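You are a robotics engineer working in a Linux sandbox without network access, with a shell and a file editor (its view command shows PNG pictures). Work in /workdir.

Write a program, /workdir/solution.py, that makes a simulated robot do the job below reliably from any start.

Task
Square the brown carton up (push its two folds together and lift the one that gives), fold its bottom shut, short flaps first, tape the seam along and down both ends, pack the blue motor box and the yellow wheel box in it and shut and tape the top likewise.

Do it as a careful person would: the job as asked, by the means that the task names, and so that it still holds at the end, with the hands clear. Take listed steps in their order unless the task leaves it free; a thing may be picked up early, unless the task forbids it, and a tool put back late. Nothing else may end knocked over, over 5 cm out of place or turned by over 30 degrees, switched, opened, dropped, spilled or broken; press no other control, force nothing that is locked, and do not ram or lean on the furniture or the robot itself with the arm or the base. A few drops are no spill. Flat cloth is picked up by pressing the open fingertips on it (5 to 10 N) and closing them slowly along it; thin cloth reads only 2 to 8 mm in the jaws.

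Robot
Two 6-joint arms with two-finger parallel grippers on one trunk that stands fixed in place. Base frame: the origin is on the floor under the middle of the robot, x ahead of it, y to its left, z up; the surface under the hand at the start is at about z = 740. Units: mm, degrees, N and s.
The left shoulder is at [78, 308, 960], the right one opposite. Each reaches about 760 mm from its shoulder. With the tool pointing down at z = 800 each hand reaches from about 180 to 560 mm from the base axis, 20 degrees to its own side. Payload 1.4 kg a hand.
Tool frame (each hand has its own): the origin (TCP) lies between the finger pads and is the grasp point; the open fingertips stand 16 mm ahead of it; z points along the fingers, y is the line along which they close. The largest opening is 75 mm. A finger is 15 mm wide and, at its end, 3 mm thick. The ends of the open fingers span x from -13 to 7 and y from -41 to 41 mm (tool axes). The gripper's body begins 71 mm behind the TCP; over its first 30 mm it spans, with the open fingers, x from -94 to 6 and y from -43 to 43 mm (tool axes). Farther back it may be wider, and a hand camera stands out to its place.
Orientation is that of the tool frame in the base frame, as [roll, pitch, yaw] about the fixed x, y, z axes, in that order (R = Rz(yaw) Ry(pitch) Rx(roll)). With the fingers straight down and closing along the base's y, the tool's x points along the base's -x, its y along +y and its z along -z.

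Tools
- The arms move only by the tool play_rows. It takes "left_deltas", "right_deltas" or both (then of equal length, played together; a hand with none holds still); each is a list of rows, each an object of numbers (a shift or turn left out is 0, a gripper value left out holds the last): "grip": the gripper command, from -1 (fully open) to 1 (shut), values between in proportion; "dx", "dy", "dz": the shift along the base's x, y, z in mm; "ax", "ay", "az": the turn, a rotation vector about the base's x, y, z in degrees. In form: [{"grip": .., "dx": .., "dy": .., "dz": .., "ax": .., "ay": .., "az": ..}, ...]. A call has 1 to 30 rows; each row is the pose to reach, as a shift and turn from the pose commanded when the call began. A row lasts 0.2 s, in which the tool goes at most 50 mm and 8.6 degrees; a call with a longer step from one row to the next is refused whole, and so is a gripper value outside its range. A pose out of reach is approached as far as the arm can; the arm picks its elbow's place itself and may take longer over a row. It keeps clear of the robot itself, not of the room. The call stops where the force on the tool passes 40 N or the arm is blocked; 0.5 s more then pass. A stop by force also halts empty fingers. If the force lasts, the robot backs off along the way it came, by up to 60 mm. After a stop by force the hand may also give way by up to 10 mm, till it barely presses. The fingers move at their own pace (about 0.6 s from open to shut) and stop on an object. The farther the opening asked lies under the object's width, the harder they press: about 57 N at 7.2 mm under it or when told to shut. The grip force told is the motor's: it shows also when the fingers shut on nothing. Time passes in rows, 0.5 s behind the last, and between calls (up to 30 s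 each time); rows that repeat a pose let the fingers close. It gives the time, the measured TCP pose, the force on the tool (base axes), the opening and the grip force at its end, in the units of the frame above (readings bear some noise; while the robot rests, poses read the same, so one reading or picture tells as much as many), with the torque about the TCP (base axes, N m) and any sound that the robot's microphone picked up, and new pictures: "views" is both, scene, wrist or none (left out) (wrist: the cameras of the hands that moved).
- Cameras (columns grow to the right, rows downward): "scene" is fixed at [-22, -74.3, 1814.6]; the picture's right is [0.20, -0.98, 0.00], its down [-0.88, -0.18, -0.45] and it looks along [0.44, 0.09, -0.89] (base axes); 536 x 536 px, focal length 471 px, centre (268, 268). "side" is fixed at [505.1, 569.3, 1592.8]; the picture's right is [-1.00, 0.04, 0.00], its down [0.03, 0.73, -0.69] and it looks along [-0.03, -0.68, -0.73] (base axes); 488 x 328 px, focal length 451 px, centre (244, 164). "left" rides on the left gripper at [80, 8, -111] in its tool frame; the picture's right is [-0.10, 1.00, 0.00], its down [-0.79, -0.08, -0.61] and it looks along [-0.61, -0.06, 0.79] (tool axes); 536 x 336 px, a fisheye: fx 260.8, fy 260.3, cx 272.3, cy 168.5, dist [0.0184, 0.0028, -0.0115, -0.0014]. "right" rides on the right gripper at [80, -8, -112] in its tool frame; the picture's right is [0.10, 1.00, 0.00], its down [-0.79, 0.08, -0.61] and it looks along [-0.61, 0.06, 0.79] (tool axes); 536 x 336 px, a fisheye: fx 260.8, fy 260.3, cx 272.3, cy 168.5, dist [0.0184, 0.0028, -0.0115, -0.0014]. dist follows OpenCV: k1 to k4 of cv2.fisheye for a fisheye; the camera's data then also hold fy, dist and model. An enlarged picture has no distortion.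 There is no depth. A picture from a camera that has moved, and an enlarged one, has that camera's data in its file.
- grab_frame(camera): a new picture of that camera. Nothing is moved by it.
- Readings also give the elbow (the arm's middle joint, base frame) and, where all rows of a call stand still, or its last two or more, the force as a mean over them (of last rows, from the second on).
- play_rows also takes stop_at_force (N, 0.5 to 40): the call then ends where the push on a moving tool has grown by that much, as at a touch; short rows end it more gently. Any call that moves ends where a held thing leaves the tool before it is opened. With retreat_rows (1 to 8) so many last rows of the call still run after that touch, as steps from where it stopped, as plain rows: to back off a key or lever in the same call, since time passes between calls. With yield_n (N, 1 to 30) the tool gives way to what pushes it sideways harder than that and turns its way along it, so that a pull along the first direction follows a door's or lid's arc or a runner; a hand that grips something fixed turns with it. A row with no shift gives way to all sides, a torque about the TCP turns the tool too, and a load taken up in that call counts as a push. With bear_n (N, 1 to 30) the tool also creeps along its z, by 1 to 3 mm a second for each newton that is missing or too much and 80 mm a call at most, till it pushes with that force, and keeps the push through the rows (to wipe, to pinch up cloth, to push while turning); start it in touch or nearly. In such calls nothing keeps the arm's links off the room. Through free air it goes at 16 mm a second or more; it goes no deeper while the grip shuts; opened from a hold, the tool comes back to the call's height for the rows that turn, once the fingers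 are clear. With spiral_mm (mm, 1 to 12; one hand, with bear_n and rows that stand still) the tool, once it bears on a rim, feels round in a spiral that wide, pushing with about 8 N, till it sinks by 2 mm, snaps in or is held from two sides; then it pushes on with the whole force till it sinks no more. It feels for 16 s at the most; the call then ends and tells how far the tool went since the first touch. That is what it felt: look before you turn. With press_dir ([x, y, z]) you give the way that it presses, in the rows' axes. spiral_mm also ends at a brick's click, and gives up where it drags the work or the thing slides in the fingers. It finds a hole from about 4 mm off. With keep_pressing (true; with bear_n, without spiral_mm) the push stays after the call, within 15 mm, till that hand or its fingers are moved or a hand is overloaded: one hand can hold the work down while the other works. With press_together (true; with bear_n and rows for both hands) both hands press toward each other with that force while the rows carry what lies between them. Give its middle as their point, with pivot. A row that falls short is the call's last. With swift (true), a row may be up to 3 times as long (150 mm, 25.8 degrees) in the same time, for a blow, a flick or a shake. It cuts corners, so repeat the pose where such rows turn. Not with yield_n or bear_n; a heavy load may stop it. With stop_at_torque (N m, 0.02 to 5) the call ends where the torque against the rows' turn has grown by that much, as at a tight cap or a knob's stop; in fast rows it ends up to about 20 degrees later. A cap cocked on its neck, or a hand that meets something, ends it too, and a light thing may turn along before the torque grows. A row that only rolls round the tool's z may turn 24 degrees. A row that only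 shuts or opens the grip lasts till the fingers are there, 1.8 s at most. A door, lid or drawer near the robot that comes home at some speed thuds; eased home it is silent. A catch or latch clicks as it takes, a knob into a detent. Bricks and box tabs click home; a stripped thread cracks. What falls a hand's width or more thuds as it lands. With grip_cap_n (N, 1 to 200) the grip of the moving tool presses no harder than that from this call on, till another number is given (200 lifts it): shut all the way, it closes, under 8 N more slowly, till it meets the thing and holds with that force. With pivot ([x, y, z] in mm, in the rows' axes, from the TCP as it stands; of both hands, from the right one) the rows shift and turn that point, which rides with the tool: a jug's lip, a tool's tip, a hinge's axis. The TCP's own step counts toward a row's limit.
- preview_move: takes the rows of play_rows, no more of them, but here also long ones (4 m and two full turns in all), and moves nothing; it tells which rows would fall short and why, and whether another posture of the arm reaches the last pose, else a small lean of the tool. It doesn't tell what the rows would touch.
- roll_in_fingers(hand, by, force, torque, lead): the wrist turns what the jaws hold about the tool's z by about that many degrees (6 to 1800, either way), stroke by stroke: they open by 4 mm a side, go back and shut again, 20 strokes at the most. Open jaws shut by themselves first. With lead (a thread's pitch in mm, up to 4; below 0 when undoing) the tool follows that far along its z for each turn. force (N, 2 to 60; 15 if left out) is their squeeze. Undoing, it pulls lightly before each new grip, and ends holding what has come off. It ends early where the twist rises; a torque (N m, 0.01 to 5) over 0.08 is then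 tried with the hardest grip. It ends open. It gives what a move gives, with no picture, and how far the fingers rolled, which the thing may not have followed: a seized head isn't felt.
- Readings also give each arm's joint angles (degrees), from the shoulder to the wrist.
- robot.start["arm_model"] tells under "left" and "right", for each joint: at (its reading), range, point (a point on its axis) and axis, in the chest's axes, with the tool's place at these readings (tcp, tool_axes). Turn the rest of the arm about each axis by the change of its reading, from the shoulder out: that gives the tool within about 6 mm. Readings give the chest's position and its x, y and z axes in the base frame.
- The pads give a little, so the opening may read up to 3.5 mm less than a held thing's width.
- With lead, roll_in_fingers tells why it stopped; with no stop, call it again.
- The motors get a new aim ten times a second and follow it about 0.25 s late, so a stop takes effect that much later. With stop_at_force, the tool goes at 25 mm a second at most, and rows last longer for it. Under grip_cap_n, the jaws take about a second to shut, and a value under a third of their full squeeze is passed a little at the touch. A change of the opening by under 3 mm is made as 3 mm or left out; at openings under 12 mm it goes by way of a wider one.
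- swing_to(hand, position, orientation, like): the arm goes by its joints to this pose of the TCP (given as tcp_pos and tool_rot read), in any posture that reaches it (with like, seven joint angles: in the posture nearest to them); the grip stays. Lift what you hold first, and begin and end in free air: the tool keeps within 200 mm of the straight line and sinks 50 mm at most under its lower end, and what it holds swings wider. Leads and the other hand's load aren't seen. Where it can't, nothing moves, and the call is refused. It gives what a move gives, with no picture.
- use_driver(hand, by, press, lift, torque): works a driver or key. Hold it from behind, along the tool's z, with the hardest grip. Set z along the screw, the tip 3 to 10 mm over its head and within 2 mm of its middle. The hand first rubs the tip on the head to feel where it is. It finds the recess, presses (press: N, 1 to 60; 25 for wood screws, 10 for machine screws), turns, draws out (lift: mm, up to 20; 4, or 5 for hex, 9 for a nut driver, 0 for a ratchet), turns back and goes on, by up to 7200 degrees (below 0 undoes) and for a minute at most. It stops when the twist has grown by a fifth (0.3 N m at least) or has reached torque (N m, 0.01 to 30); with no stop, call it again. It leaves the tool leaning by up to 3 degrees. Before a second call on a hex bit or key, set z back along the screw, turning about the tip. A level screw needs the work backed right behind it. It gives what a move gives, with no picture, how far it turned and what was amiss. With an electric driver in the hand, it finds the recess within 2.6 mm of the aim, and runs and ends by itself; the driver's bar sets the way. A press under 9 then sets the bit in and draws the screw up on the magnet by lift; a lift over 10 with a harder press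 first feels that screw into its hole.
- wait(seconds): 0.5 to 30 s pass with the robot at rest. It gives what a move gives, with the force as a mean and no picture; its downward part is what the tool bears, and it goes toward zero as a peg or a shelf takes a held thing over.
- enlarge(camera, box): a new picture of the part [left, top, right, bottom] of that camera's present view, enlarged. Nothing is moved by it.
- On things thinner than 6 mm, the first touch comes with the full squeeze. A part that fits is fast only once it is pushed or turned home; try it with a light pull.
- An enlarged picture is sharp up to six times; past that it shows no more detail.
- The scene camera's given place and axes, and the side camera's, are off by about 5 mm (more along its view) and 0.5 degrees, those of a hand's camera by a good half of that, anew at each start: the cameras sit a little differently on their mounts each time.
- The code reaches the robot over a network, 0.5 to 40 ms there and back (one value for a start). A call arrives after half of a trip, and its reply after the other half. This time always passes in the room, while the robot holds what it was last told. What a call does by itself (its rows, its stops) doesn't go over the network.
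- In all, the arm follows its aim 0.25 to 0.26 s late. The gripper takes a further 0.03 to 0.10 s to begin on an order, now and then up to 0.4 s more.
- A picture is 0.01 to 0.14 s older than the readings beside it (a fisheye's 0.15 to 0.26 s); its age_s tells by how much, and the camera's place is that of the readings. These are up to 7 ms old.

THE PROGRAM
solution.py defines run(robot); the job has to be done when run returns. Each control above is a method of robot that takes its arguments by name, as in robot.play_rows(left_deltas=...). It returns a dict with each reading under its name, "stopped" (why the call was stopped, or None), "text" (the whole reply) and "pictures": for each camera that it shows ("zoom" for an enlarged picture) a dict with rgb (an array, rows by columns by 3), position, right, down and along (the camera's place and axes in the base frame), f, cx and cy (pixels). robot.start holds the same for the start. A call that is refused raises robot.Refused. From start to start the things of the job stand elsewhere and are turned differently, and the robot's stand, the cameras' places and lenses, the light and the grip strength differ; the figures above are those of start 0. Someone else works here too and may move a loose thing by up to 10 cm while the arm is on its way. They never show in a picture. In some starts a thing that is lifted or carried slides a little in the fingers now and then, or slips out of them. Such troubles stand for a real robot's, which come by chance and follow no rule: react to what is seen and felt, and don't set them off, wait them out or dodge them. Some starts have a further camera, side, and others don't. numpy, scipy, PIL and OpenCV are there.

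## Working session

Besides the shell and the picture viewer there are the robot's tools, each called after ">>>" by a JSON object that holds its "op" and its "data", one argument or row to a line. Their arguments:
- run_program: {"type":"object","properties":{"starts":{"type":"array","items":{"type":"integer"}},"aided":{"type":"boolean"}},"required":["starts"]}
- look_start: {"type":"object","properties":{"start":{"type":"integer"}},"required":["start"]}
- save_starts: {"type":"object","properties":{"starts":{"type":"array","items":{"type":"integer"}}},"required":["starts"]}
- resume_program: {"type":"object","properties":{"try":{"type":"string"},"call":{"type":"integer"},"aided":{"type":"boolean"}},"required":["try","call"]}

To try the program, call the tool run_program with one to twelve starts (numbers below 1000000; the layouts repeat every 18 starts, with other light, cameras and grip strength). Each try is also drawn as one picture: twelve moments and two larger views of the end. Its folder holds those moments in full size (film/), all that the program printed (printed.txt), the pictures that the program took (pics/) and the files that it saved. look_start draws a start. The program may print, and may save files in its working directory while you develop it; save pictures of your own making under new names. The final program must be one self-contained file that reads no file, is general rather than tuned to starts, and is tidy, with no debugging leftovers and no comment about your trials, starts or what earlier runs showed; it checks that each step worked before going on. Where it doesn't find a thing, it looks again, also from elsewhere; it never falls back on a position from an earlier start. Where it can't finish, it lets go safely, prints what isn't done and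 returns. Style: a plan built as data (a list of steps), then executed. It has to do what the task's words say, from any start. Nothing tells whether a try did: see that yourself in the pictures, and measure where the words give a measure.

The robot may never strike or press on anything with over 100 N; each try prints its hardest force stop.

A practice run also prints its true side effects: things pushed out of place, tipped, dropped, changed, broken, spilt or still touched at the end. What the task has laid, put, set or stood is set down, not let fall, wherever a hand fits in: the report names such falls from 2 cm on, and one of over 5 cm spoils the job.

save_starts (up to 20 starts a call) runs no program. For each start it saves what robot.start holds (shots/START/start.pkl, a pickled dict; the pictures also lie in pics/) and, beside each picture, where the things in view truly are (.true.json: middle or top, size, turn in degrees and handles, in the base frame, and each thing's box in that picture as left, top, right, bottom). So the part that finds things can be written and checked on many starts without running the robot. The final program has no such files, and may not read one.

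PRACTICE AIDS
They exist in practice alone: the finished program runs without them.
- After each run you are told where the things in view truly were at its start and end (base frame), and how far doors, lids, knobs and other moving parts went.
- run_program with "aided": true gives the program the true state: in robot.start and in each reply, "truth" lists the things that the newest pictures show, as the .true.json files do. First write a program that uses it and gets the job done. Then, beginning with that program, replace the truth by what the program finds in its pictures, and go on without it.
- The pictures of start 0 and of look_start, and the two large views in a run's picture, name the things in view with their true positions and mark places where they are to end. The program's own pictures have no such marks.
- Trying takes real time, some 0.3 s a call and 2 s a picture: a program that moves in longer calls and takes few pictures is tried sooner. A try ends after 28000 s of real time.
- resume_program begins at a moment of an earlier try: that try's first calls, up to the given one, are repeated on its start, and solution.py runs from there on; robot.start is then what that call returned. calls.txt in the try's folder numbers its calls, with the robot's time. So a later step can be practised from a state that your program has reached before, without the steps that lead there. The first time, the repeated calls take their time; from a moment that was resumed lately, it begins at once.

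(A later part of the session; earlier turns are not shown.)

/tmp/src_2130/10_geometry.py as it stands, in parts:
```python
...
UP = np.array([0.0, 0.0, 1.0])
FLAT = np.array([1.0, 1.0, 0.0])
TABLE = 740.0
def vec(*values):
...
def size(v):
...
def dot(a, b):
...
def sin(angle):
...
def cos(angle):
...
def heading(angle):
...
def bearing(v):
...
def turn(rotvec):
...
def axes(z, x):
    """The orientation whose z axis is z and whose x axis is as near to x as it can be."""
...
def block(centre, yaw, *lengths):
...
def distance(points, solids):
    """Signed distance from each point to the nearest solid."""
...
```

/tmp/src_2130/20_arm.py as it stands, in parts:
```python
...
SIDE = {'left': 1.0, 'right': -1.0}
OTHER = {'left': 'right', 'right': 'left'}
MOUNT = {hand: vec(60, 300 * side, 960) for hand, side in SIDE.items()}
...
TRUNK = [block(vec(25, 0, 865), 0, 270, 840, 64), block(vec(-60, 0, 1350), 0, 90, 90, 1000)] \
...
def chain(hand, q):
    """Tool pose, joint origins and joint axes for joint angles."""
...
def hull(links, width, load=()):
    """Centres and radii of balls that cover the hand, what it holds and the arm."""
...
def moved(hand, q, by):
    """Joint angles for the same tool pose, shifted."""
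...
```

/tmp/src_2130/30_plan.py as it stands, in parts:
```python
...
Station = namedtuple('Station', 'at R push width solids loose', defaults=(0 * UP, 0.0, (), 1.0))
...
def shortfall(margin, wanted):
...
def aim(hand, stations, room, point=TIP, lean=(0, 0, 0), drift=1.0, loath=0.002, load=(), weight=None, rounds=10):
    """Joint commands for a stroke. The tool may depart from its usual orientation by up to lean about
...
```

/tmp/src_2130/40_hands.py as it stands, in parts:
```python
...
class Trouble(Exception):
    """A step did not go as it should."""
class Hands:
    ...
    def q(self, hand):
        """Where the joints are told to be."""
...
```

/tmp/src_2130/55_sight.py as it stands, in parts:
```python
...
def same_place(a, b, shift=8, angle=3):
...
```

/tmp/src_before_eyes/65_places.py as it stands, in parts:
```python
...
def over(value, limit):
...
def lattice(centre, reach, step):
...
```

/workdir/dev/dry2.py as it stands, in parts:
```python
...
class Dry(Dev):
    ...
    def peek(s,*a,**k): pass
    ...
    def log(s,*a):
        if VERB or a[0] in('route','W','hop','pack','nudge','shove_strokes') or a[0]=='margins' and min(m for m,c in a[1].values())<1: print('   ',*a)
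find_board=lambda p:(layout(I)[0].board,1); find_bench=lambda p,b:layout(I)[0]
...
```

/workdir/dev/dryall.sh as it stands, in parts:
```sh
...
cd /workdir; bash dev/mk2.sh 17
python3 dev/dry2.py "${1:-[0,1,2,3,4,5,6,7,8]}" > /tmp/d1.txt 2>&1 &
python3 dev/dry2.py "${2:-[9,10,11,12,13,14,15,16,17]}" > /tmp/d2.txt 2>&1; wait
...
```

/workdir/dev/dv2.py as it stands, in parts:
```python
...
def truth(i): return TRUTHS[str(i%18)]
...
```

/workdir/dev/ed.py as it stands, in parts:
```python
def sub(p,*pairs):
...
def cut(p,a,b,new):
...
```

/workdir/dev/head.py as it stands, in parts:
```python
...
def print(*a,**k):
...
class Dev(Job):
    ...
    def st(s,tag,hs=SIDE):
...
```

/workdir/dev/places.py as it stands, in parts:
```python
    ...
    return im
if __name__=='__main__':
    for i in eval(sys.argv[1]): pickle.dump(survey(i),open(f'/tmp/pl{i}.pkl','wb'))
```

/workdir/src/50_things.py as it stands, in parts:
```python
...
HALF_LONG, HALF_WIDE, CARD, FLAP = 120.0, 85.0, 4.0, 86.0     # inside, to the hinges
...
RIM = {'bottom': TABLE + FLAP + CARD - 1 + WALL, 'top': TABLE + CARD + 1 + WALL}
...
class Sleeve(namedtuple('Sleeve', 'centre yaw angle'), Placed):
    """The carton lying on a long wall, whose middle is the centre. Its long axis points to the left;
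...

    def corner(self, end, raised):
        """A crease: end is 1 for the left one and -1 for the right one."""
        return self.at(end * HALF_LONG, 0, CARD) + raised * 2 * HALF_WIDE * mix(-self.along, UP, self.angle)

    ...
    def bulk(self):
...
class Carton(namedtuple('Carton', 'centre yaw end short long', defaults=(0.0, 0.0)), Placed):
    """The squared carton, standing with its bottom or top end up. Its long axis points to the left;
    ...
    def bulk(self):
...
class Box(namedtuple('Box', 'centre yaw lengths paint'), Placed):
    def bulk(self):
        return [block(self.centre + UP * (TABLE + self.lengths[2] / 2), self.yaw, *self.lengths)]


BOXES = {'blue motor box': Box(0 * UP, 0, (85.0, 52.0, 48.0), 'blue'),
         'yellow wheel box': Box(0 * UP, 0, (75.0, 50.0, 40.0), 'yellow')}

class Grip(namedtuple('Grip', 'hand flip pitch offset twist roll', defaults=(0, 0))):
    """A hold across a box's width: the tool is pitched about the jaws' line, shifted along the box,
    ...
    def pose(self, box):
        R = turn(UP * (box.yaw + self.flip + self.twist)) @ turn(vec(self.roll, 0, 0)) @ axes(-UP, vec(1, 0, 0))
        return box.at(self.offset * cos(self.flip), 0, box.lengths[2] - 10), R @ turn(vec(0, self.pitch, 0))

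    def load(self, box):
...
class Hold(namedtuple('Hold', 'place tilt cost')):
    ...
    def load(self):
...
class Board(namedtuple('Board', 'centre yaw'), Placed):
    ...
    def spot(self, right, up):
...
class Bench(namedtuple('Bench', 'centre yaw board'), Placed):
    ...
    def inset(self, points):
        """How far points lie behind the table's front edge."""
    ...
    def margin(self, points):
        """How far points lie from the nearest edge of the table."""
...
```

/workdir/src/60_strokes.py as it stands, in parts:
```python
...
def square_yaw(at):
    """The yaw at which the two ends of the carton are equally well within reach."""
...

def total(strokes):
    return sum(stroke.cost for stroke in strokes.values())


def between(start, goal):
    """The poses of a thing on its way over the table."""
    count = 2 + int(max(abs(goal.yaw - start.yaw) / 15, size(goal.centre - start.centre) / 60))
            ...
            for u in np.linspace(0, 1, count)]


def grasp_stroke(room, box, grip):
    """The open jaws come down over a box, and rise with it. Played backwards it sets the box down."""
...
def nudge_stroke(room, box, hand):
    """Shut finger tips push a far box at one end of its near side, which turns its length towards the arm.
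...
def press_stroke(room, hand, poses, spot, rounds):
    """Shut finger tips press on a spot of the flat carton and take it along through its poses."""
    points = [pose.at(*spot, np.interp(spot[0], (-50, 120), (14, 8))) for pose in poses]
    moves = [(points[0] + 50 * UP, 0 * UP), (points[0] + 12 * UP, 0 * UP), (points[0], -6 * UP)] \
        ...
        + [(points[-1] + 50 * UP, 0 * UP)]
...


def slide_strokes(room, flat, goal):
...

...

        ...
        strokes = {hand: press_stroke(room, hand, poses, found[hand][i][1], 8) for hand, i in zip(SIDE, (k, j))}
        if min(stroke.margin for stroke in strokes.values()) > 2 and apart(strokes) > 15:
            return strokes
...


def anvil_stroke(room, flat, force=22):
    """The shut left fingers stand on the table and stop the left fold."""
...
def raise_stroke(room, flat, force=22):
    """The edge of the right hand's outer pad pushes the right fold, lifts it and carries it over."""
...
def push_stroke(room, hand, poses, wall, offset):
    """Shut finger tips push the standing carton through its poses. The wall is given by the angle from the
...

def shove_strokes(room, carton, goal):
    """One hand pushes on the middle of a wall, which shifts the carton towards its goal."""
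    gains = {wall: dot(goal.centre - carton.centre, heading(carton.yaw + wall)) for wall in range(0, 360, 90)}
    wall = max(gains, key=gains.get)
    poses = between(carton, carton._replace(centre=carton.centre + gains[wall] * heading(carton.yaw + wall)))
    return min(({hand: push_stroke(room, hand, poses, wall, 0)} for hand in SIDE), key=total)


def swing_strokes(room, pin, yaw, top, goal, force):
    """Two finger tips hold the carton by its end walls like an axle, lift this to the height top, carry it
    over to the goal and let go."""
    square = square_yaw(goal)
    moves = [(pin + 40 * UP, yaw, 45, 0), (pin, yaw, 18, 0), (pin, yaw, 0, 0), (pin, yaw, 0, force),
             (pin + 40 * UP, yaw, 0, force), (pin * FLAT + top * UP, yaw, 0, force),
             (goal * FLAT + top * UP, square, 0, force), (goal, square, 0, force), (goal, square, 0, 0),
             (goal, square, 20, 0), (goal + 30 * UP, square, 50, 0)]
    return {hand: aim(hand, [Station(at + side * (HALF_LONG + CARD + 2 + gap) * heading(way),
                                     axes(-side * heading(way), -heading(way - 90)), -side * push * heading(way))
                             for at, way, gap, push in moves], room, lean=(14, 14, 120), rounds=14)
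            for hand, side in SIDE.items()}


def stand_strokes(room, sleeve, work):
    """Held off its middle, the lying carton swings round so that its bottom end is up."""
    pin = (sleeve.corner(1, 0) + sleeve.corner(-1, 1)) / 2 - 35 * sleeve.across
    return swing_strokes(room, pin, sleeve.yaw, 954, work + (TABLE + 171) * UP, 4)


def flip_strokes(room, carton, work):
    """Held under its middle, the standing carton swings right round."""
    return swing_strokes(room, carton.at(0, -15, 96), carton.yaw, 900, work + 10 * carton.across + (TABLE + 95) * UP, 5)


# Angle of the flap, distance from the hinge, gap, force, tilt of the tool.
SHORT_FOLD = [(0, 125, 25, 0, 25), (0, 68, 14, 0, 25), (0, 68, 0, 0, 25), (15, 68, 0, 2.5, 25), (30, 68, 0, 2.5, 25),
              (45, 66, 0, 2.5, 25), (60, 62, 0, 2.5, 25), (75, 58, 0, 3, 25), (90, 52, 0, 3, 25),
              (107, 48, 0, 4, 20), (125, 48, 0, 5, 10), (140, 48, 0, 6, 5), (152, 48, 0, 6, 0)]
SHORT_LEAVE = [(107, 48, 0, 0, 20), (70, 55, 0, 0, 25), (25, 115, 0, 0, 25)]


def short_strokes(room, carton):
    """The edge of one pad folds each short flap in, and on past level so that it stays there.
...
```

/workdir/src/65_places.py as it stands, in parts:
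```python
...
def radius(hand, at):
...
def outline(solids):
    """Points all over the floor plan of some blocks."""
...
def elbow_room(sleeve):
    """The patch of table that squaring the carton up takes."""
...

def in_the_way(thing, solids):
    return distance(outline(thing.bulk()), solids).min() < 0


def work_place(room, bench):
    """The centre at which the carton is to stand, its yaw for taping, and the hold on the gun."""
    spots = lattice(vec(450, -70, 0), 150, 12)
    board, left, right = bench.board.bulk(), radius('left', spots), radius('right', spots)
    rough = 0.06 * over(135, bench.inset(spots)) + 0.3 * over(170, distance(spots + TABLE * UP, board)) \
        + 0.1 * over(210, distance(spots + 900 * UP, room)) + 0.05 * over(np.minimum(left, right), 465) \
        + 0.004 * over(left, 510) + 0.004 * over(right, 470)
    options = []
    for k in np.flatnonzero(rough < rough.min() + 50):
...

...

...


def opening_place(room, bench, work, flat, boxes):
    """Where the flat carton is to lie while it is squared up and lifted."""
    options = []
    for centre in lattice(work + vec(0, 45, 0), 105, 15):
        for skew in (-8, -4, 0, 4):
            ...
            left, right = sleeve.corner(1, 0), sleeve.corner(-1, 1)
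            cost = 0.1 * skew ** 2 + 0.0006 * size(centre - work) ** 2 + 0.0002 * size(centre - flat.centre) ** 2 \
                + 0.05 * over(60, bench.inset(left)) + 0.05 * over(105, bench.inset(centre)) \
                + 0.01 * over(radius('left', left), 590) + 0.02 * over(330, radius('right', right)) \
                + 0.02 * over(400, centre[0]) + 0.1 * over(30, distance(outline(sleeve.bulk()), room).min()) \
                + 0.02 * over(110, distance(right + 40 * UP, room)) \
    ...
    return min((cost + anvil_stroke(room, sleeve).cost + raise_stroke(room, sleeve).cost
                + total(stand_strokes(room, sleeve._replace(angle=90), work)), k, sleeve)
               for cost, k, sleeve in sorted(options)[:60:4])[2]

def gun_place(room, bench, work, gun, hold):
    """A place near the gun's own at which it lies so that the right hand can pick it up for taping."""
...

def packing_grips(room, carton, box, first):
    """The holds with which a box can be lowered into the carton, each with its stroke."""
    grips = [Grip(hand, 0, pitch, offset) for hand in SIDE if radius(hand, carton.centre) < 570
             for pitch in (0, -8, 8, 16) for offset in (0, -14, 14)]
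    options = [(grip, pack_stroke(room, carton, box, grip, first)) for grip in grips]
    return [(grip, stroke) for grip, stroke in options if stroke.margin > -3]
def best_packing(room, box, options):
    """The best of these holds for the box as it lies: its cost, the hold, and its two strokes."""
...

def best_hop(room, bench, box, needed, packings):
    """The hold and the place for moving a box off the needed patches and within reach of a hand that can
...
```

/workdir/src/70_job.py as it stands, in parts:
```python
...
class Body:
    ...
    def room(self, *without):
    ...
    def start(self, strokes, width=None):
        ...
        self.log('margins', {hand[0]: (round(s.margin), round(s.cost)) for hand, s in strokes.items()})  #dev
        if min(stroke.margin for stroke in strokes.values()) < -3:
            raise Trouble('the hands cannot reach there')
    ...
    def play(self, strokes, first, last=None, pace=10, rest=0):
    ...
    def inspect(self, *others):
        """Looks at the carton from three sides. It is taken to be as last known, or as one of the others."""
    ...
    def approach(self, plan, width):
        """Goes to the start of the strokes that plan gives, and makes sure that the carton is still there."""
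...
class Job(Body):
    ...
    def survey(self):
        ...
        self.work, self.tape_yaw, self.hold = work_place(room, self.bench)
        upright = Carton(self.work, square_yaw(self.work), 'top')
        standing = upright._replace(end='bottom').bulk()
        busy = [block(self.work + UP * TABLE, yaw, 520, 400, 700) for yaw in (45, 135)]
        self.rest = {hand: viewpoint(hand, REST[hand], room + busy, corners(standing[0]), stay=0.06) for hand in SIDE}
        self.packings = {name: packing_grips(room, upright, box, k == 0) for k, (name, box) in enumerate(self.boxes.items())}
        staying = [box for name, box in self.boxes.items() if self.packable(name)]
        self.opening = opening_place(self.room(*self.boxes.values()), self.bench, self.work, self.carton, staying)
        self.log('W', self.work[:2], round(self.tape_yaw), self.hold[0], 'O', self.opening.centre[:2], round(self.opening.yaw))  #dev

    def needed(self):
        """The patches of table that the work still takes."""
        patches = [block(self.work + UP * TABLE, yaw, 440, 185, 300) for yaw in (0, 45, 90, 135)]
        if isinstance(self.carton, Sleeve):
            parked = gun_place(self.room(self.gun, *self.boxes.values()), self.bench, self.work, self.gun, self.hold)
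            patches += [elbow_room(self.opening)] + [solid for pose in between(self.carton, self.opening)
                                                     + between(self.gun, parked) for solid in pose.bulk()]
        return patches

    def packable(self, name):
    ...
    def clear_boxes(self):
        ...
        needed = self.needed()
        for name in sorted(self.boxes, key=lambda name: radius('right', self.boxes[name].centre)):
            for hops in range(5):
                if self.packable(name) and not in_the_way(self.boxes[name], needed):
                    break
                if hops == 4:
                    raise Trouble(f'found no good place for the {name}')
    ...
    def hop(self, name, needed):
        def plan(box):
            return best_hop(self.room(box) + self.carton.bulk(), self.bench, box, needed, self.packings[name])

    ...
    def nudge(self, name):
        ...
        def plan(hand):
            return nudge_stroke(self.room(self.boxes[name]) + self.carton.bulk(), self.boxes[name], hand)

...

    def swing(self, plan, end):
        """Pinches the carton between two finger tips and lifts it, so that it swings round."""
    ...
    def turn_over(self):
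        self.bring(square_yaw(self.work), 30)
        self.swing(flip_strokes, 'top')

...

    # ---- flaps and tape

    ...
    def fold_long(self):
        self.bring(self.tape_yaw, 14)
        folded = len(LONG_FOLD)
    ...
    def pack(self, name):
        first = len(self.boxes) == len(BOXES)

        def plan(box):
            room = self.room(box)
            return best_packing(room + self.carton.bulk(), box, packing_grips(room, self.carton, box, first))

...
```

```bash
cd /workdir && cat > /tmp/t.py <<'E'
_s=open('/workdir/dev/places.py').read(); exec(_s[:_s.index("if __name__")])
P=pickle.load(open('/tmp/pl4.pkl','rb')); room=TRUNK+P['bench'].bulk()
print(P['bench'].board)
for x in (335,352):
  for y in (-120,-60,0,60,120):
    for sk in (-8,0):
        c=vec(x,y,0); s=Sleeve(c,square_yaw(c)+sk,2)
        a,r=anvil_stroke(room,s),raise_stroke(room,s); st=stand_strokes(room,s._replace(angle=90),c+vec(15,0,0))
        print(x,y,round(s.yaw),'board %.0f'%distance(outline(s.bulk()),room).min(),'anvil %.0f/%.0f raise %.0f/%.0f'%(a.margin,a.cost,r.margin,r.cost),'stand',[(round(k.margin),round(k.cost)) for k in st.values()])
for c in (P['work'],vec(350,-150,0),vec(350,-100,0),vec(350,-50,0)):
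    k=Carton(c,square_yaw(c),'bottom'); print(c,'flip',[(round(s.margin),round(s.cost)) for s in flip_strokes(room,k,c).values()],'short',[[(round(s.margin),round(s.cost)) for s in short_strokes(room,k._replace(end=e)).values()] for e in RIM],{g.hand for g,_ in packing_grips(room,k._replace(end='top'),BOXES['blue motor box'],True)})
P=pickle.load(open('/tmp/pl15.pkl','rb')); box=P['boxes']['blue motor box']; room=TRUNK+P['bench'].bulk()
grips=[Grip('right',f,p,o,*sk) for f in(0,180) for p in range(-72,73,9) for o in (0,-24,24) for sk in((0,0),(14,0),(-14,0),(0,14),(0,-14))]
best=sorted(((grasp_stroke(TRUNK,box,g).margin,g) for g in grips),reverse=True)[:4]
for m,g in best:
    s=grasp_stroke(TRUNK,box,g); C,r=hull(chain('right',s.q),75)
    print(round(m),g,[round(float((distance(C,[so])-r).min())) for so in room[4:]+P['carton'].bulk()+P['boxes']['yellow wheel box'].bulk()])
    d=distance(C,room[4:6])-r; k=np.unravel_index(d.argmin(),d.shape); print(k,C[k],r[k[1]])
print(P['bench'].board, truth(15)['leaflet'])
E
python3 /tmp/t.py
```

```text
Board(centre=array([499.1, -93.4,   0. ]), yaw=92.0)
335 -120 68 board -8 anvil 24/1 raise 12/5 stand [(11, 10), (7, 22)]
335 -120 76 board 1 anvil 24/1 raise 12/4 stand [(9, 6), (7, 15)]
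335 -60 74 board -3 anvil 24/1 raise 16/4 stand [(11, 9), (11, 15)]
335 -60 82 board 7 anvil 25/1 raise 12/4 stand [(11, 7), (11, 6)]
335 0 80 board 2 anvil 25/2 raise 22/4 stand [(11, 9), (11, 24)]
335 0 88 board 15 anvil 33/2 raise 19/3 stand [(12, 6), (10, 8)]
335 60 86 board 16 anvil 24/2 raise 28/4 stand [(8, 17), (11, 13)]
335 60 94 board 12 anvil 30/2 raise 22/3 stand [(8, 13), (11, 8)]
335 120 92 board 18 anvil 10/4 raise 33/4 stand [(-28, 573), (12, 7)]
335 120 100 board -15 anvil 10/4 raise 28/3 stand [(-29, 564), (12, 5)]
352 -120 68 board -22 anvil 23/2 raise 13/4 stand [(10, 11), (9, 14)]
352 -120 76 board -14 anvil 24/1 raise 12/4 stand [(9, 6), (8, 9)]
352 -60 74 board -18 anvil 24/1 raise 17/4 stand [(12, 9), (11, 14)]
352 -60 82 board -7 anvil 25/1 raise 12/4 stand [(11, 7), (11, 6)]
352 0 80 board -12 anvil 23/1 raise 23/4 stand [(11, 9), (11, 20)]
352 0 88 board 0 anvil 32/2 raise 19/3 stand [(11, 6), (10, 8)]
352 60 86 board 1 anvil 22/2 raise 28/3 stand [(8, 15), (9, 12)]
352 60 94 board -2 anvil 29/2 raise 22/3 stand [(9, 11), (11, 8)]
352 120 92 board 4 anvil 9/5 raise 31/3 stand [(-19, 359), (12, 7)]
352 120 100 board -30 anvil 9/5 raise 25/3 stand [(-19, 312), (12, 4)]
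[ 336. -208.    0.] flip [(11, 2), (6, 21)] short [[(0, 57), (2, 28)], [(11, 5), (2, 32)]] {'right'}
[ 350. -150.    0.] flip [(10, 3), (11, 5)] short [[(1, 35), (2, 27)], [(13, 3), (2, 28)]] {'right'}
[ 350. -100.    0.] flip [(8, 6), (12, 4)] short [[(2, 27), (2, 27)], [(12, 3), (2, 28)]] {'left', 'right'}
[350. -50.   0.] flip [(11, 6), (12, 4)] short [[(2, 27), (2, 27)], [(12, 3), (2, 27)]] {'left', 'right'}
6 Grip(hand='right', flip=0, pitch=-63, offset=24, twist=0, roll=-14) [83, 125, 231, 274, 298, 243, 448, -15, 133]
(np.int64(2), np.int64(20)) [ 682.5 -109.2  796.5] 15.0
5 Grip(hand='right', flip=0, pitch=-63, offset=24, twist=0, roll=0) [95, 146, 249, 270, 282, 233, 448, -17, 120]
(np.int64(2), np.int64(20)) [ 681.3 -103.1  810.1] 15.0
5 Grip(hand='right', flip=0, pitch=-63, offset=24, twist=14, roll=0) [84, 139, 239, 281, 294, 246, 448, -17, 131]
(np.int64(2), np.int64(20)) [ 697.4 -111.2  810.1] 15.0
5 Grip(hand='right', flip=0, pitch=-63, offset=24, twist=0, roll=14) [109, 163, 262, 258, 271, 227, 448, -16, 106]
(np.int64(2), np.int64(20)) [679.6 -93.9 821.9] 15.0
Board(centre=array([ 553.1, -341.1,    0. ]), yaw=45.0) {'name': 'leaflet', 'centre': [621.0, -409.0, 873.0], 'size': [420.0, 193.0, 265.0], 'yaw': -135.0, 'tilt': 0, 'foot_top_z': [740.0, 1005.0], 'box': [-23, 181, 115, 350]}
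```

```bash
cd /workdir && cp -r src /tmp/src_2230
python3 - <<'E'
exec(open('/workdir/dev/ed.py').read())
sub('src/50_things.py',
"""        return box.at(self.offset * cos(self.flip), 0, box.lengths[2] - 10), R @ turn(vec(0, self.pitch, 0))""",
"""        depth = np.interp(abs(self.pitch), (45, 63), (10, 4))
        return box.at(self.offset * cos(self.flip), 0, box.lengths[2] - depth), R @ turn(vec(0, self.pitch, 0))""",
"""        return [block(self.centre + UP * (TABLE + self.lengths[2] / 2), self.yaw, *self.lengths)]""",
"""        return [block(self.at(0, 0, self.lengths[2] / 2), self.yaw, *self.lengths)]""",
"""    def corner(self, end, raised):""",
'''    @staticmethod
    def thickness(along):
        """How high the flat carton is at a place on its long axis."""
        return np.interp(along, (-290, -50, 120), (14, 14, 8))

    def corner(self, end, raised):''')
sub('src/60_strokes.py',
"np.interp(spot[0], (-50, 120), (14, 8))","pose.thickness(spot[0])",
"""def between(start, goal):""",
'''def tightest(strokes):
    return min(stroke.margin for stroke in strokes.values())


def between(start, goal):''',
"min(stroke.margin for stroke in strokes.values()) > 2 and","tightest(strokes) > 2 and")
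cut('src/60_strokes.py','def shove_strokes','# Angle of the flap, distance from the hinge','''def shove_strokes(room, carton, goal):
    """One hand pushes on the middle of a wall, which shifts the carton towards its goal."""
    gains = {wall: dot(goal.centre - carton.centre, heading(carton.yaw + wall)) for wall in range(0, 360, 90)}
    wall = max(gains, key=gains.get)
    poses = between(carton, carton._replace(centre=carton.centre + gains[wall] * heading(carton.yaw + wall)))
    return min(({hand: push_stroke(room, hand, poses, wall, 0)} for hand in SIDE), key=total)


def pinch_strokes(room, pin, yaw, top, goal, goal_yaw, force):
    """Two finger tips hold the carton by its end walls like an axle, lift this to the height top, carry it
    over to the goal and let go."""
    moves = [(pin + 40 * UP, yaw, 45, 0), (pin, yaw, 18, 0), (pin, yaw, 0, 0), (pin, yaw, 0, force),
             (pin + (top - pin[2]) / 3 * UP, yaw, 0, force), (pin * FLAT + top * UP, yaw, 0, force),
             (goal * FLAT + top * UP, goal_yaw, 0, force), (goal, goal_yaw, 0, force), (goal, goal_yaw, 0, 0),
             (goal, goal_yaw, 20, 0), (goal + 30 * UP, goal_yaw, 50, 0)]
    strokes = {}
    for hand, side in SIDE.items():
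        stroke = aim(hand, [Station(at + side * (HALF_LONG + CARD + 2 + gap) * heading(way),
                                    axes(-side * heading(way), -heading(way - 90)), -side * push * heading(way))
                            for at, way, gap, push in moves], room, lean=(14, 14, 120), rounds=14)
        R = chain(hand, stroke.q[2]).R
        leading = R @ (np.clip(-side * heading(yaw) @ R / 0.08, -1, 1) * vec(5, 3, 0) + 4 * UP)
        strokes[hand] = stroke._replace(q=moved(hand, stroke.q, heading(yaw) * dot(leading, heading(yaw)) - leading))
    return strokes


def carry_strokes(room, carton, goal):
    """Held between two finger tips, the standing carton slides to its goal."""
    height = carton.rim - TABLE - (10 if carton.end == 'top' else 35)
    return pinch_strokes(room, carton.at(0, 0, height), carton.yaw, TABLE + height, goal.at(0, 0, height), goal.yaw, 5)


def stand_strokes(room, sleeve, goal):
    """Held off its middle, the lying carton swings round so that its bottom end is up."""
    pin = (sleeve.corner(1, 0) + sleeve.corner(-1, 1)) / 2 - 39 * sleeve.across
    return pinch_strokes(room, pin, sleeve.yaw, 960, goal.at(0, -8, 175), goal.yaw, 4)


def flip_strokes(room, carton, goal):
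    """Held under its middle, the standing carton swings right round."""
    return pinch_strokes(room, carton.at(0, -15, 96), carton.yaw, 900, goal.at(0, 10, 95), goal.yaw, 5)


''')
sub('src/60_strokes.py',"def total(strokes):",'''def squarely(at, end):
    return Carton(at, square_yaw(at), end)


def total(strokes):''')
sub('src/65_places.py',
"for centre in lattice(work + vec(0, 45, 0), 105, 15):","for centre in lattice(work + vec(0, 60, 0), 180, 15):",
"0.0006 * size(centre - work) ** 2","0.0004 * size(centre - work) ** 2",
"+ 0.02 * over(400, centre[0]) + 0.1 * over(30, distance(outline(sleeve.bulk()), room).min())",
"+ 0.01 * over(390, centre[0]) + 0.15 * shortfall(distance(outline(sleeve.bulk()), room).min() - 8, 22)",
"sleeve._replace(angle=90), work))","sleeve._replace(angle=90), squarely(work, 'bottom')))",
'''def opening_place(''','''def packing_place(room, bench, work, hand):
    """The nearest place to the work place at which a hand reaches into the carton."""
    spots = lattice(work, 200, 8)
    return spots[np.argmin(size(spots - work) + 0.2 * over(radius(hand, spots), 455) + cramped(room, bench, spots))]


def opening_place(''',
'''    board, left, right = bench.board.bulk(), radius('left', spots), radius('right', spots)
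    rough = 0.06 * over(135, bench.inset(spots)) + 0.3 * over(170, distance(spots + TABLE * UP, board)) \\
        + 0.1 * over(210, distance(spots + 900 * UP, room)) + 0.05 * over(np.minimum(left, right), 465) \\
        + 0.004 * over(left, 510) + 0.004 * over(right, 470)
''','''    rough = cramped(room, bench, spots) + 0.004 * over(radius('left', spots), 510) + 0.01 * over(radius('right', spots), 465)
''',
'''def work_place(''','''def cramped(room, bench, spots):
    """A cost for standing the carton too near the table's edge, the leaflet or the robot."""
    return 0.06 * over(135, bench.inset(spots)) + 0.3 * over(170, distance(spots + TABLE * UP, bench.board.bulk())) \\
        + 0.1 * over(210, distance(spots + 900 * UP, room))


def work_place(''',
'''def packing_grips(room, carton, box, first):
    """The holds with which a box can be lowered into the carton, each with its stroke."""
    grips = [Grip(hand, 0, pitch, offset) for hand in SIDE if radius(hand, carton.centre) < 570
             for pitch in (0, -8, 8, 16) for offset in (0, -14, 14)]
''','''def packing_grips(room, carton, hand, box, first):
    """The holds with which a box can be lowered into the carton, each with its stroke."""
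    grips = [Grip(hand, 0, pitch, offset) for pitch in (0, -8, 8, 16) for offset in (0, -14, 14)]
''')
cut('src/65_places.py','def best_hop',None,'''def free_spots(room, bench):
    spots = lattice(vec(350, -100, 0), 750, 25)
    return spots[(bench.margin(spots) > 55) & (distance(spots + UP * (TABLE + 5), room) > 65)]


def waiting_cost(room, bench, needed, hand, spots):
    """How ill spots suit a box that waits to be packed by a hand."""
    low = spots + UP * (TABLE + 25)
    return 0.01 * over(radius(hand, spots), 430) + 0.02 * over(260, radius(hand, spots)) \\
        + 150 * (distance(low, needed) < 55) + 0.02 * over(90, np.maximum(distance(low, needed), 55)) \\
        + 0.02 * over(100, distance(low, room)) + 0.02 * over(170, distance(low, TRUNK)) \\
        + 0.02 * over(80, bench.margin(spots))


def grasps(room, box, hand):
    """The best few holds that a hand has on a box, each with its cost."""
    grips = [Grip(hand, flip, pitch, offset, *skew) for flip in (0, 180)
             for pitch in (-63, -59, *range(-54, 55, 9), 59, 63) for offset in ((0,) if abs(pitch) < 50 else (0, -24, 24))
             for skew in ((0, 0), (14, 0), (-14, 0), (0, 14), (0, -14))]
    strokes = ((grip, grasp_stroke(room, box, grip)) for grip in grips)
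    return sorted((grip.cost + stroke.cost, grip) for grip, stroke in strokes if stroke.margin > 4)[:3]


def hops(room, box, hand, spots, costs, packer):
    """Ways for a hand to move a box to one of some spots: cost, hold and goal, the best first."""
    plans = []
    for cost, grip in grasps(room, box, hand):
        for k in np.argsort(costs + 0.1 * over(radius(hand, spots), 450 + 4 * abs(grip.pitch)))[:32:2]:
            for skew in range(0, 360, 20):
                goal = box._replace(centre=spots[k], yaw=bearing(spots[k] - MOUNT[packer]) + skew)
                lay = grasp_stroke(room, goal, grip)
                if lay.margin > 4:
                    plans.append((costs[k] + cost + lay.cost + 30 * sin(skew) ** 2, grip, goal))
    return sorted(plans, key=lambda plan: plan[0])


def best_hop(room, bench, carton, box, needed, packer, packings):
    """The move that takes a box off the needed patches to where the packing hand can pack it. If only the other
    hand reaches the box, that one hands it over, on the table or on the flat carton."""
    flat = isinstance(carton, Sleeve)
    spots = free_spots(room + carton.bulk(), bench)
    spots = spots[size(spots - box.centre) > 40]
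    room = room if flat else room + carton.bulk()
    plans = hops(room, box, packer, spots, waiting_cost(room, bench, needed, packer, spots)
                 + 0.01 * size(spots - box.centre), packer)
    fitting = (plan for plan in plans[:150] if not in_the_way(plan[2], needed) and best_packing(room, plan[2], packings))
    if not plans:
        spots = np.vstack([spots] + [carton.at(along, across, carton.thickness(along) - 2 - TABLE) for along in
                                     range(-230, 61, 29) for across in range(-75, 76, 25) if flat])
        plans = hops(room, box, OTHER[packer], spots, 0.003 * over(radius(packer, spots), 450) + spots[:, 2], packer)
        fitting = (plan for plan in plans[:40:4] if grasps(room, plan[2], packer))
    return next(itertools.chain(fitting, plans), None)


''')
sub('src/70_job.py',
"min(stroke.margin for stroke in strokes.values()) < -3","tightest(strokes) < -3",
'''        upright = Carton(self.work, square_yaw(self.work), 'top')
        standing = upright._replace(end='bottom').bulk()
''','''        standing = squarely(self.work, 'bottom').bulk()
''',
'''        self.packings = {name: packing_grips(room, upright, box, k == 0) for k, (name, box) in enumerate(self.boxes.items())}
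''','''        self.choose_packer(room)
''',
"round(self.opening.yaw))  #dev","round(self.opening.yaw), self.packer, self.upright.centre[:2])  #dev",
'''    def needed(self):
        """The patches of table that the work still takes."""
        patches = [block(self.work + UP * TABLE, yaw, 440, 185, 300) for yaw in (0, 45, 90, 135)]
        if isinstance(self.carton, Sleeve):
            parked = gun_place(self.room(self.gun, *self.boxes.values()), self.bench, self.work, self.gun, self.hold)
            patches += [elbow_room(self.opening)] + [solid for pose in between(self.carton, self.opening)
                                                     + between(self.gun, parked) for solid in pose.bulk()]
        return patches
''','''    def choose_packer(self, room):
        """Takes the hand that has the boxes nearer, if there is room on the table for them on its side."""
        spots = free_spots(room + self.gun.bulk(), self.bench)

        def cost(hand):
            needed = work_patches(self.work, squarely(packing_place(room, self.bench, self.work, hand), 'top'))
            return np.sort(waiting_cost(room, self.bench, needed, hand, spots))[25] \\
                + 0.03 * sum(radius(hand, box.centre) for box in self.boxes.values())

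        self.log('packer', [round(cost(hand)) for hand in SIDE])  #dev
        self.packer = min(SIDE, key=cost)
        self.upright = squarely(packing_place(room, self.bench, self.work, self.packer), 'top')
        self.packings = {name: packing_grips(room, self.upright, self.packer, box, k == 0)
                         for k, (name, box) in enumerate(self.boxes.items())}

    def needed(self):
        """The patches of table that the work still takes."""
        patches = work_patches(self.work, self.upright)
        if isinstance(self.carton, Sleeve):
            parked = gun_place(self.room(self.gun, *self.boxes.values()), self.bench, self.work, self.gun, self.hold)
            patches += [elbow_room(self.opening)] + [solid for pose in between(self.carton, self.opening)
                                                     + between(self.gun, parked) for solid in pose.bulk()]
        return patches
''',
"key=lambda name: radius('right', self.boxes[name].centre)):\n            for hops in range(5):","key=lambda name: radius(self.packer, self.boxes[name].centre)):\n            for moves in range(5):",
"if hops == 4:","if moves == 4:",
"best_hop(self.room(box) + self.carton.bulk(), self.bench, box, needed, self.packings[name])","best_hop(self.room(box), self.bench, self.carton, box, needed, self.packer, self.packings[name])",
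"nudge_stroke(self.room(self.boxes[name]) + self.carton.bulk(), self.boxes[name], hand)","nudge_stroke(self.room(self.boxes[name]), self.boxes[name], hand)",
"packing_grips(room, self.carton, box, first)","packing_grips(room, self.carton, self.packer, box, first)",
"        first = len(self.boxes) == len(BOXES)\n","        first = len(self.boxes) == len(BOXES)\n        self.bring(self.upright, 18)\n",
"""        self.bring(square_yaw(self.work), 30)
        strokes""","""        self.bring(squarely(self.work, self.carton.end), 18)
        strokes""",
"self.bring(self.tape_yaw, 14)","self.bring(self.carton._replace(centre=self.work, yaw=self.tape_yaw), 22)")
cut('src/70_job.py','    def swing(self','    # ---- flaps and tape','''    def swing(self, plan, goal):
        """Pinches the carton between two finger tips and lifts it, so that it swings round."""
        strokes = self.approach(lambda: plan(self.room(), self.carton, goal), 0)
        self.play(strokes, 1, 4, pace=6, rest=2)
        self.play(strokes, 4, 6, pace=6, rest=8)
        self.st('hanging'); self.peek(force=True)  #dev
        self.play(strokes, 6, -2, pace=6, rest=2)
        self.play(strokes, -2)
        before, self.carton = self.carton, goal
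        if self.inspect(before)[2:] != goal[2:]:
            raise Trouble('the carton did not swing round')

    def stand_up(self):
        self.swing(stand_strokes, squarely(self.work, 'bottom'))

    def turn_over(self):
        self.bring(squarely(self.work, 'bottom'), 30)
        self.swing(flip_strokes, self.upright)

    def bring(self, pose, within):
        """Shifts the standing carton to within some distance of a pose, and turns it to that."""
        for _ in range(7):
            here = self.carton
            goal = here._replace(centre=pose.centre, yaw=pose.yaw)
            if same_place(here, goal, within, 5):
                return
            ways = [(couple_strokes, here._replace(yaw=goal.yaw)), (carry_strokes, goal)]
            if size(here.centre - goal.centre) >= within:
                ways = [(carry_strokes, goal._replace(yaw=square_yaw(goal.centre))),
                        (shove_strokes, goal._replace(yaw=here.yaw)),
                        (couple_strokes, here._replace(yaw=square_yaw(here.centre)))]
            plan, goal = next((way for way in ways if tightest(way[0](self.room(), here, way[1])) > 0), ways[0])
            self.log(plan.__name__)  #dev
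            self.play(self.approach(lambda: plan(self.room(), self.carton, goal), 0), 1, pace=7)
            self.carton = goal
            self.inspect()
        raise Trouble('the carton does not come to its place')

''')
sub('src/65_places.py','def in_the_way(','''def work_patches(work, upright):
    """The patches of table that turning the carton and holding it by its ends take."""
    return [block(work + UP * TABLE, yaw, 440, 185, 300) for yaw in (0, 45, 90, 135)] \\
        + [block(upright.at(), upright.yaw, 480, 230, 300)]


def in_the_way(''')
sub('dev/dry2.py',"'shove_strokes')","'shove_strokes','carry_strokes','packer')")
E
bash dev/dryall.sh
```

```text
Still running in the background as job /tmp/bash_jobs.1000/65a82b54a0b6 (pid 10265).
```

```bash
cat /tmp/bash_jobs.1000/65a82b54a0b6/stdout /tmp/bash_jobs.1000/65a82b54a0b6/stderr
```

```text
start 0; packer [280, 46]; W [468. -52.] 132 -38 O [423. -67.] 78 right [452. -68.]; hop yellow ('right', 0, -54, 0, 0, 0) [ 425. -550.] 126; hop blue ('left', 180, -59, 0, 0, 0) [ 478. -134.] 362; hop blue ('right', 180, -9, 0, 0, 0) [ 250. -700.] -65; pack blue ('right', 180, -8, 0, 0, 0); pack yellow ('right', 0, -8, 0, 0, 0); carry_strokes;dry 60 s, robot 839 s;
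start 1; packer [439, 40]; W [ 492. -124.] 136 -38 O [ 462. -124.] 73 right [ 484. -132.]; hop blue ('right', 180, -45, 0, 0, 0) [ 50. -600.] 228; hop yellow ('right', 180, -59, 24, 0, 14) [ 225. -775.] -11; margins {'l': (-1, 92), 'r': (2, 27)}; pack blue ('right', 180, -8, 0, 0, 0); pack yellow ('right', 180, -8, 0, 0, 0);dry 51 s, robot 801 s;
start 2; packer [237, 39]; W [468. -40.] 133 -38 O [438. -10.] 79 right [444. -56.]; hop yellow ('right', 180, -18, 0, 0, 0) [ 300. -650.] -56; hop blue ('right', 180, -54, 0, 0, 0) [ 50. -700.] -71; pack blue ('right', 180, -8, 0, 0, 0); pack yellow ('right', 180, -8, 14, 0, 0); carry_strokes;dry 71 s, robot 830 s;
start 3; packer [21, 53]; W [396. -76.] 132 -80 O [351. 104.] 102 left [372. -36.]; pack blue ('left', 0, 0, -14, 0, 0); margins {'l': (-2, 71)}; pack yellow ('left', 180, 0, 0, 0, 0); carry_strokes;dry 59 s, robot 763 s;
start 4; packer [18, 40]; W [ 336. -208.] 119 -80 O [336. 32.] 91 left [336. -64.]; hop yellow ('left', 180, 0, 0, 0, 0) [300. 300.] 0; margins {'l': (11, 22), 'r': (-1, 78)}; margins {'l': (0, 57), 'r': (2, 28)}; pack blue ('left', 180, 0, -14, 0, 0); margins {'l': (-1, 63)}; pack yellow ('left', 180, 0, 0, 0, 0); carry_strokes; margins {'l': (12, 9), 'r': (0, 30)};dry 63 s, robot 874 s;
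start 5; packer [286, 41]; W [468. -52.] 132 -38 O [438. -52.] 75 right [452. -68.]; nudge yellow right [ 706. -154.] 38; hop yellow ('right', 180, -54, 0, 0, 0) [ 150. -700.] -57; hop blue ('left', 0, -54, 0, 0, 0) [ 460. -113.] 185; hop blue ('right', 0, -18, 0, 0, 0) [ 300. -700.] 121; pack blue ('right', 0, -8, 0, 0, 0); pack yellow ('right', 180, -8, 0, 0, 0); carry_strokes;dry 71 s, robot 849 s;
start 6; packer [500, 38]; W [ 504. -136.] 136 -38 O [ 444. -181.] 71 right [ 496. -160.]; hop yellow ('right', 0, -36, 0, 0, 0) [ 150. -725.] 102; hop blue ('right', 180, -45, 0, 0, 0) [ -25. -575.] -47; margins {'l': (-1, 129), 'r': (2, 26)}; pack blue ('right', 180, -8, 0, 0, 0); pack yellow ('right', 0, -8, 0, 0, 0); carry_strokes;dry 57 s, robot 821 s;
start 7; packer [25, 75]; W [456. -52.] 131 -38 O [456. 83.] 96 left [400. -4.]; hop blue ('left', 0, -18, 0, 0, 0) [450. 475.] 204; pack blue ('left', 0, 0, -14, 0, 0); margins {'l': (-3, 87)}; pack yellow ('left', 0, 0, 0, 0, 0); carry_strokes;dry 63 s, robot 771 s;
start 8; packer [282, 34]; W [468. -52.] 132 -38 O [423. -67.] 78 right [452. -68.]; hop yellow ('right', 180, -18, 0, 0, 0) [ 50. -725.] -91; hop blue ('right', 180, -54, 0, 0, 0) [ 300. -700.] 281; pack blue ('right', 180, -8, 0, 0, 0); pack yellow ('right', 180, -8, 0, 0, 0); carry_strokes;dry 69 s, robot 825 s;
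start 9; packer [23, 65]; W [456. -52.] 131 -38 O [411. 98.] 97 left [400. -4.]; pack blue ('left', 0, -8, -14, 0, 0); pack yellow ('left', 180, 0, 0, 0, 0); carry_strokes;dry 58 s, robot 759 s;
start 10; packer [211, 34]; W [468. -16.] 135 -38 O [483. 104.] 97 right [436. -40.]; hop yellow ('right', 180, -18, 0, 0, 0) [ 250. -625.] -60; hop blue ('left', 180, -59, 0, 0, 0) [425. 50.] 44; hop blue ('right', 180, -18, 0, 0, 0) [ 75. -750.] -88; pack blue ('right', 180, -8, 0, 0, 0); pack yellow ('right', 180, -8, 14, 0, 0); carry_strokes;dry 78 s, robot 881 s;
start 11; packer [204, 32]; W [444. -4.] 135 -38 O [459. 116.] 95 right [420. -20.]; hop yellow ('right', 180, -27, 0, 0, 0) [ 225. -600.] -61; hop blue ('right', 0, -27, 0, 0, 0) [ 150. -725.] 102; pack blue ('right', 0, -8, 14, 0, 0); pack yellow ('right', 180, -8, 0, 0, 0); carry_strokes; margins {'r': (0, 18)};dry 77 s, robot 840 s;
start 12; packer [214, 36]; W [468. -16.] 135 -38 O [483. 104.] 97 right [436. -40.]; hop yellow ('right', 180, -9, 0, 0, -14) [ 250. -625.] 280; hop blue ('left', 180, -36, 0, 0, 0) [318. -43.] 225; hop blue ('right', 0, 0, 0, 0, 0) [ 75. -750.] 92; pack blue ('right', 0, -8, 0, 0, 0); pack yellow ('right', 180, -8, 14, 0, 0); carry_strokes;dry 91 s, robot 875 s;
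start 13; packer [25, 222]; W [432. -64.] 129 -38 O [387. 86.] 96 left [384. -24.]; hop yellow ('left', 180, -18, 0, 0, 0) [475. 375.] 10; pack blue ('left', 0, 0, -14, 0, 0); margins {'l': (-2, 78)}; pack yellow ('left', 180, 0, 0, 0, 0); carry_strokes;dry 60 s, robot 776 s;
start 14; packer [212, 32]; W [456. -40.] 132 -38 O [411. 50.] 93 right [440. -48.]; hop blue ('right', 180, -9, 0, 0, 0) [ 0. -700.] -99; hop yellow ('left', 0, -27, 0, 0, 0) [375. 25.] 226; hop yellow ('right', 0, -18, 0, 0, 0) [ 150. -725.] 102; pack blue ('right', 180, -8, 0, 0, 0); pack yellow ('right', 0, -8, 0, 0, 0);dry 81 s, robot 872 s;
start 15; packer [281, 42]; W [468. -52.] 132 -38 O [438. -37.] 77 right [452. -68.]; hop yellow ('left', 0, -27, 0, 0, 0) [439. -63.] 192; hop yellow ('right', 0, 0, 0, 0, 0) [ 200. -700.] 109; hop blue ('right', 0, -63, 24, 0, 0) [ 300. -700.] 141; pack blue ('right', 0, -8, 0, 0, 0); pack yellow ('right', 0, -8, 0, 0, 0); carry_strokes;dry 62 s, robot 836 s;
start 16; packer [393, 43]; W [492. -88.] 138 -38 O [492. -58.] 75 right [ 476. -112.]; hop blue ('right', 180, -59, 0, 0, 0) [ 275. -675.] -60; nudge yellow left [711. 89.] -54; hop yellow ('left', 180, -59, 24, 0, 0) [441. -27.] 376; hop yellow ('right', 180, -9, 0, 0, 0) [ 25. -575.] -97; margins {'l': (0, 85), 'r': (2, 26)}; pack blue ('right', 180, -8, 0, 0, 0); pack yellow ('right', 180, -8, 0, 0, 0); carry_strokes;dry 62 s, robot 847 s;
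start 17; packer [30, 50]; W [432. -52.] 130 -38 O [357. 68.] 95 left [392. -12.]; hop yellow ('left', 180, -27, 0, 14, 0) [475. 425.] 17; pack blue ('left', 0, 0, -14, 0, 0); margins {'l': (-3, 82)}; pack yellow ('left', 180, 0, 0, 0, 0); carry_strokes;dry 53 s, robot 779 s;
```

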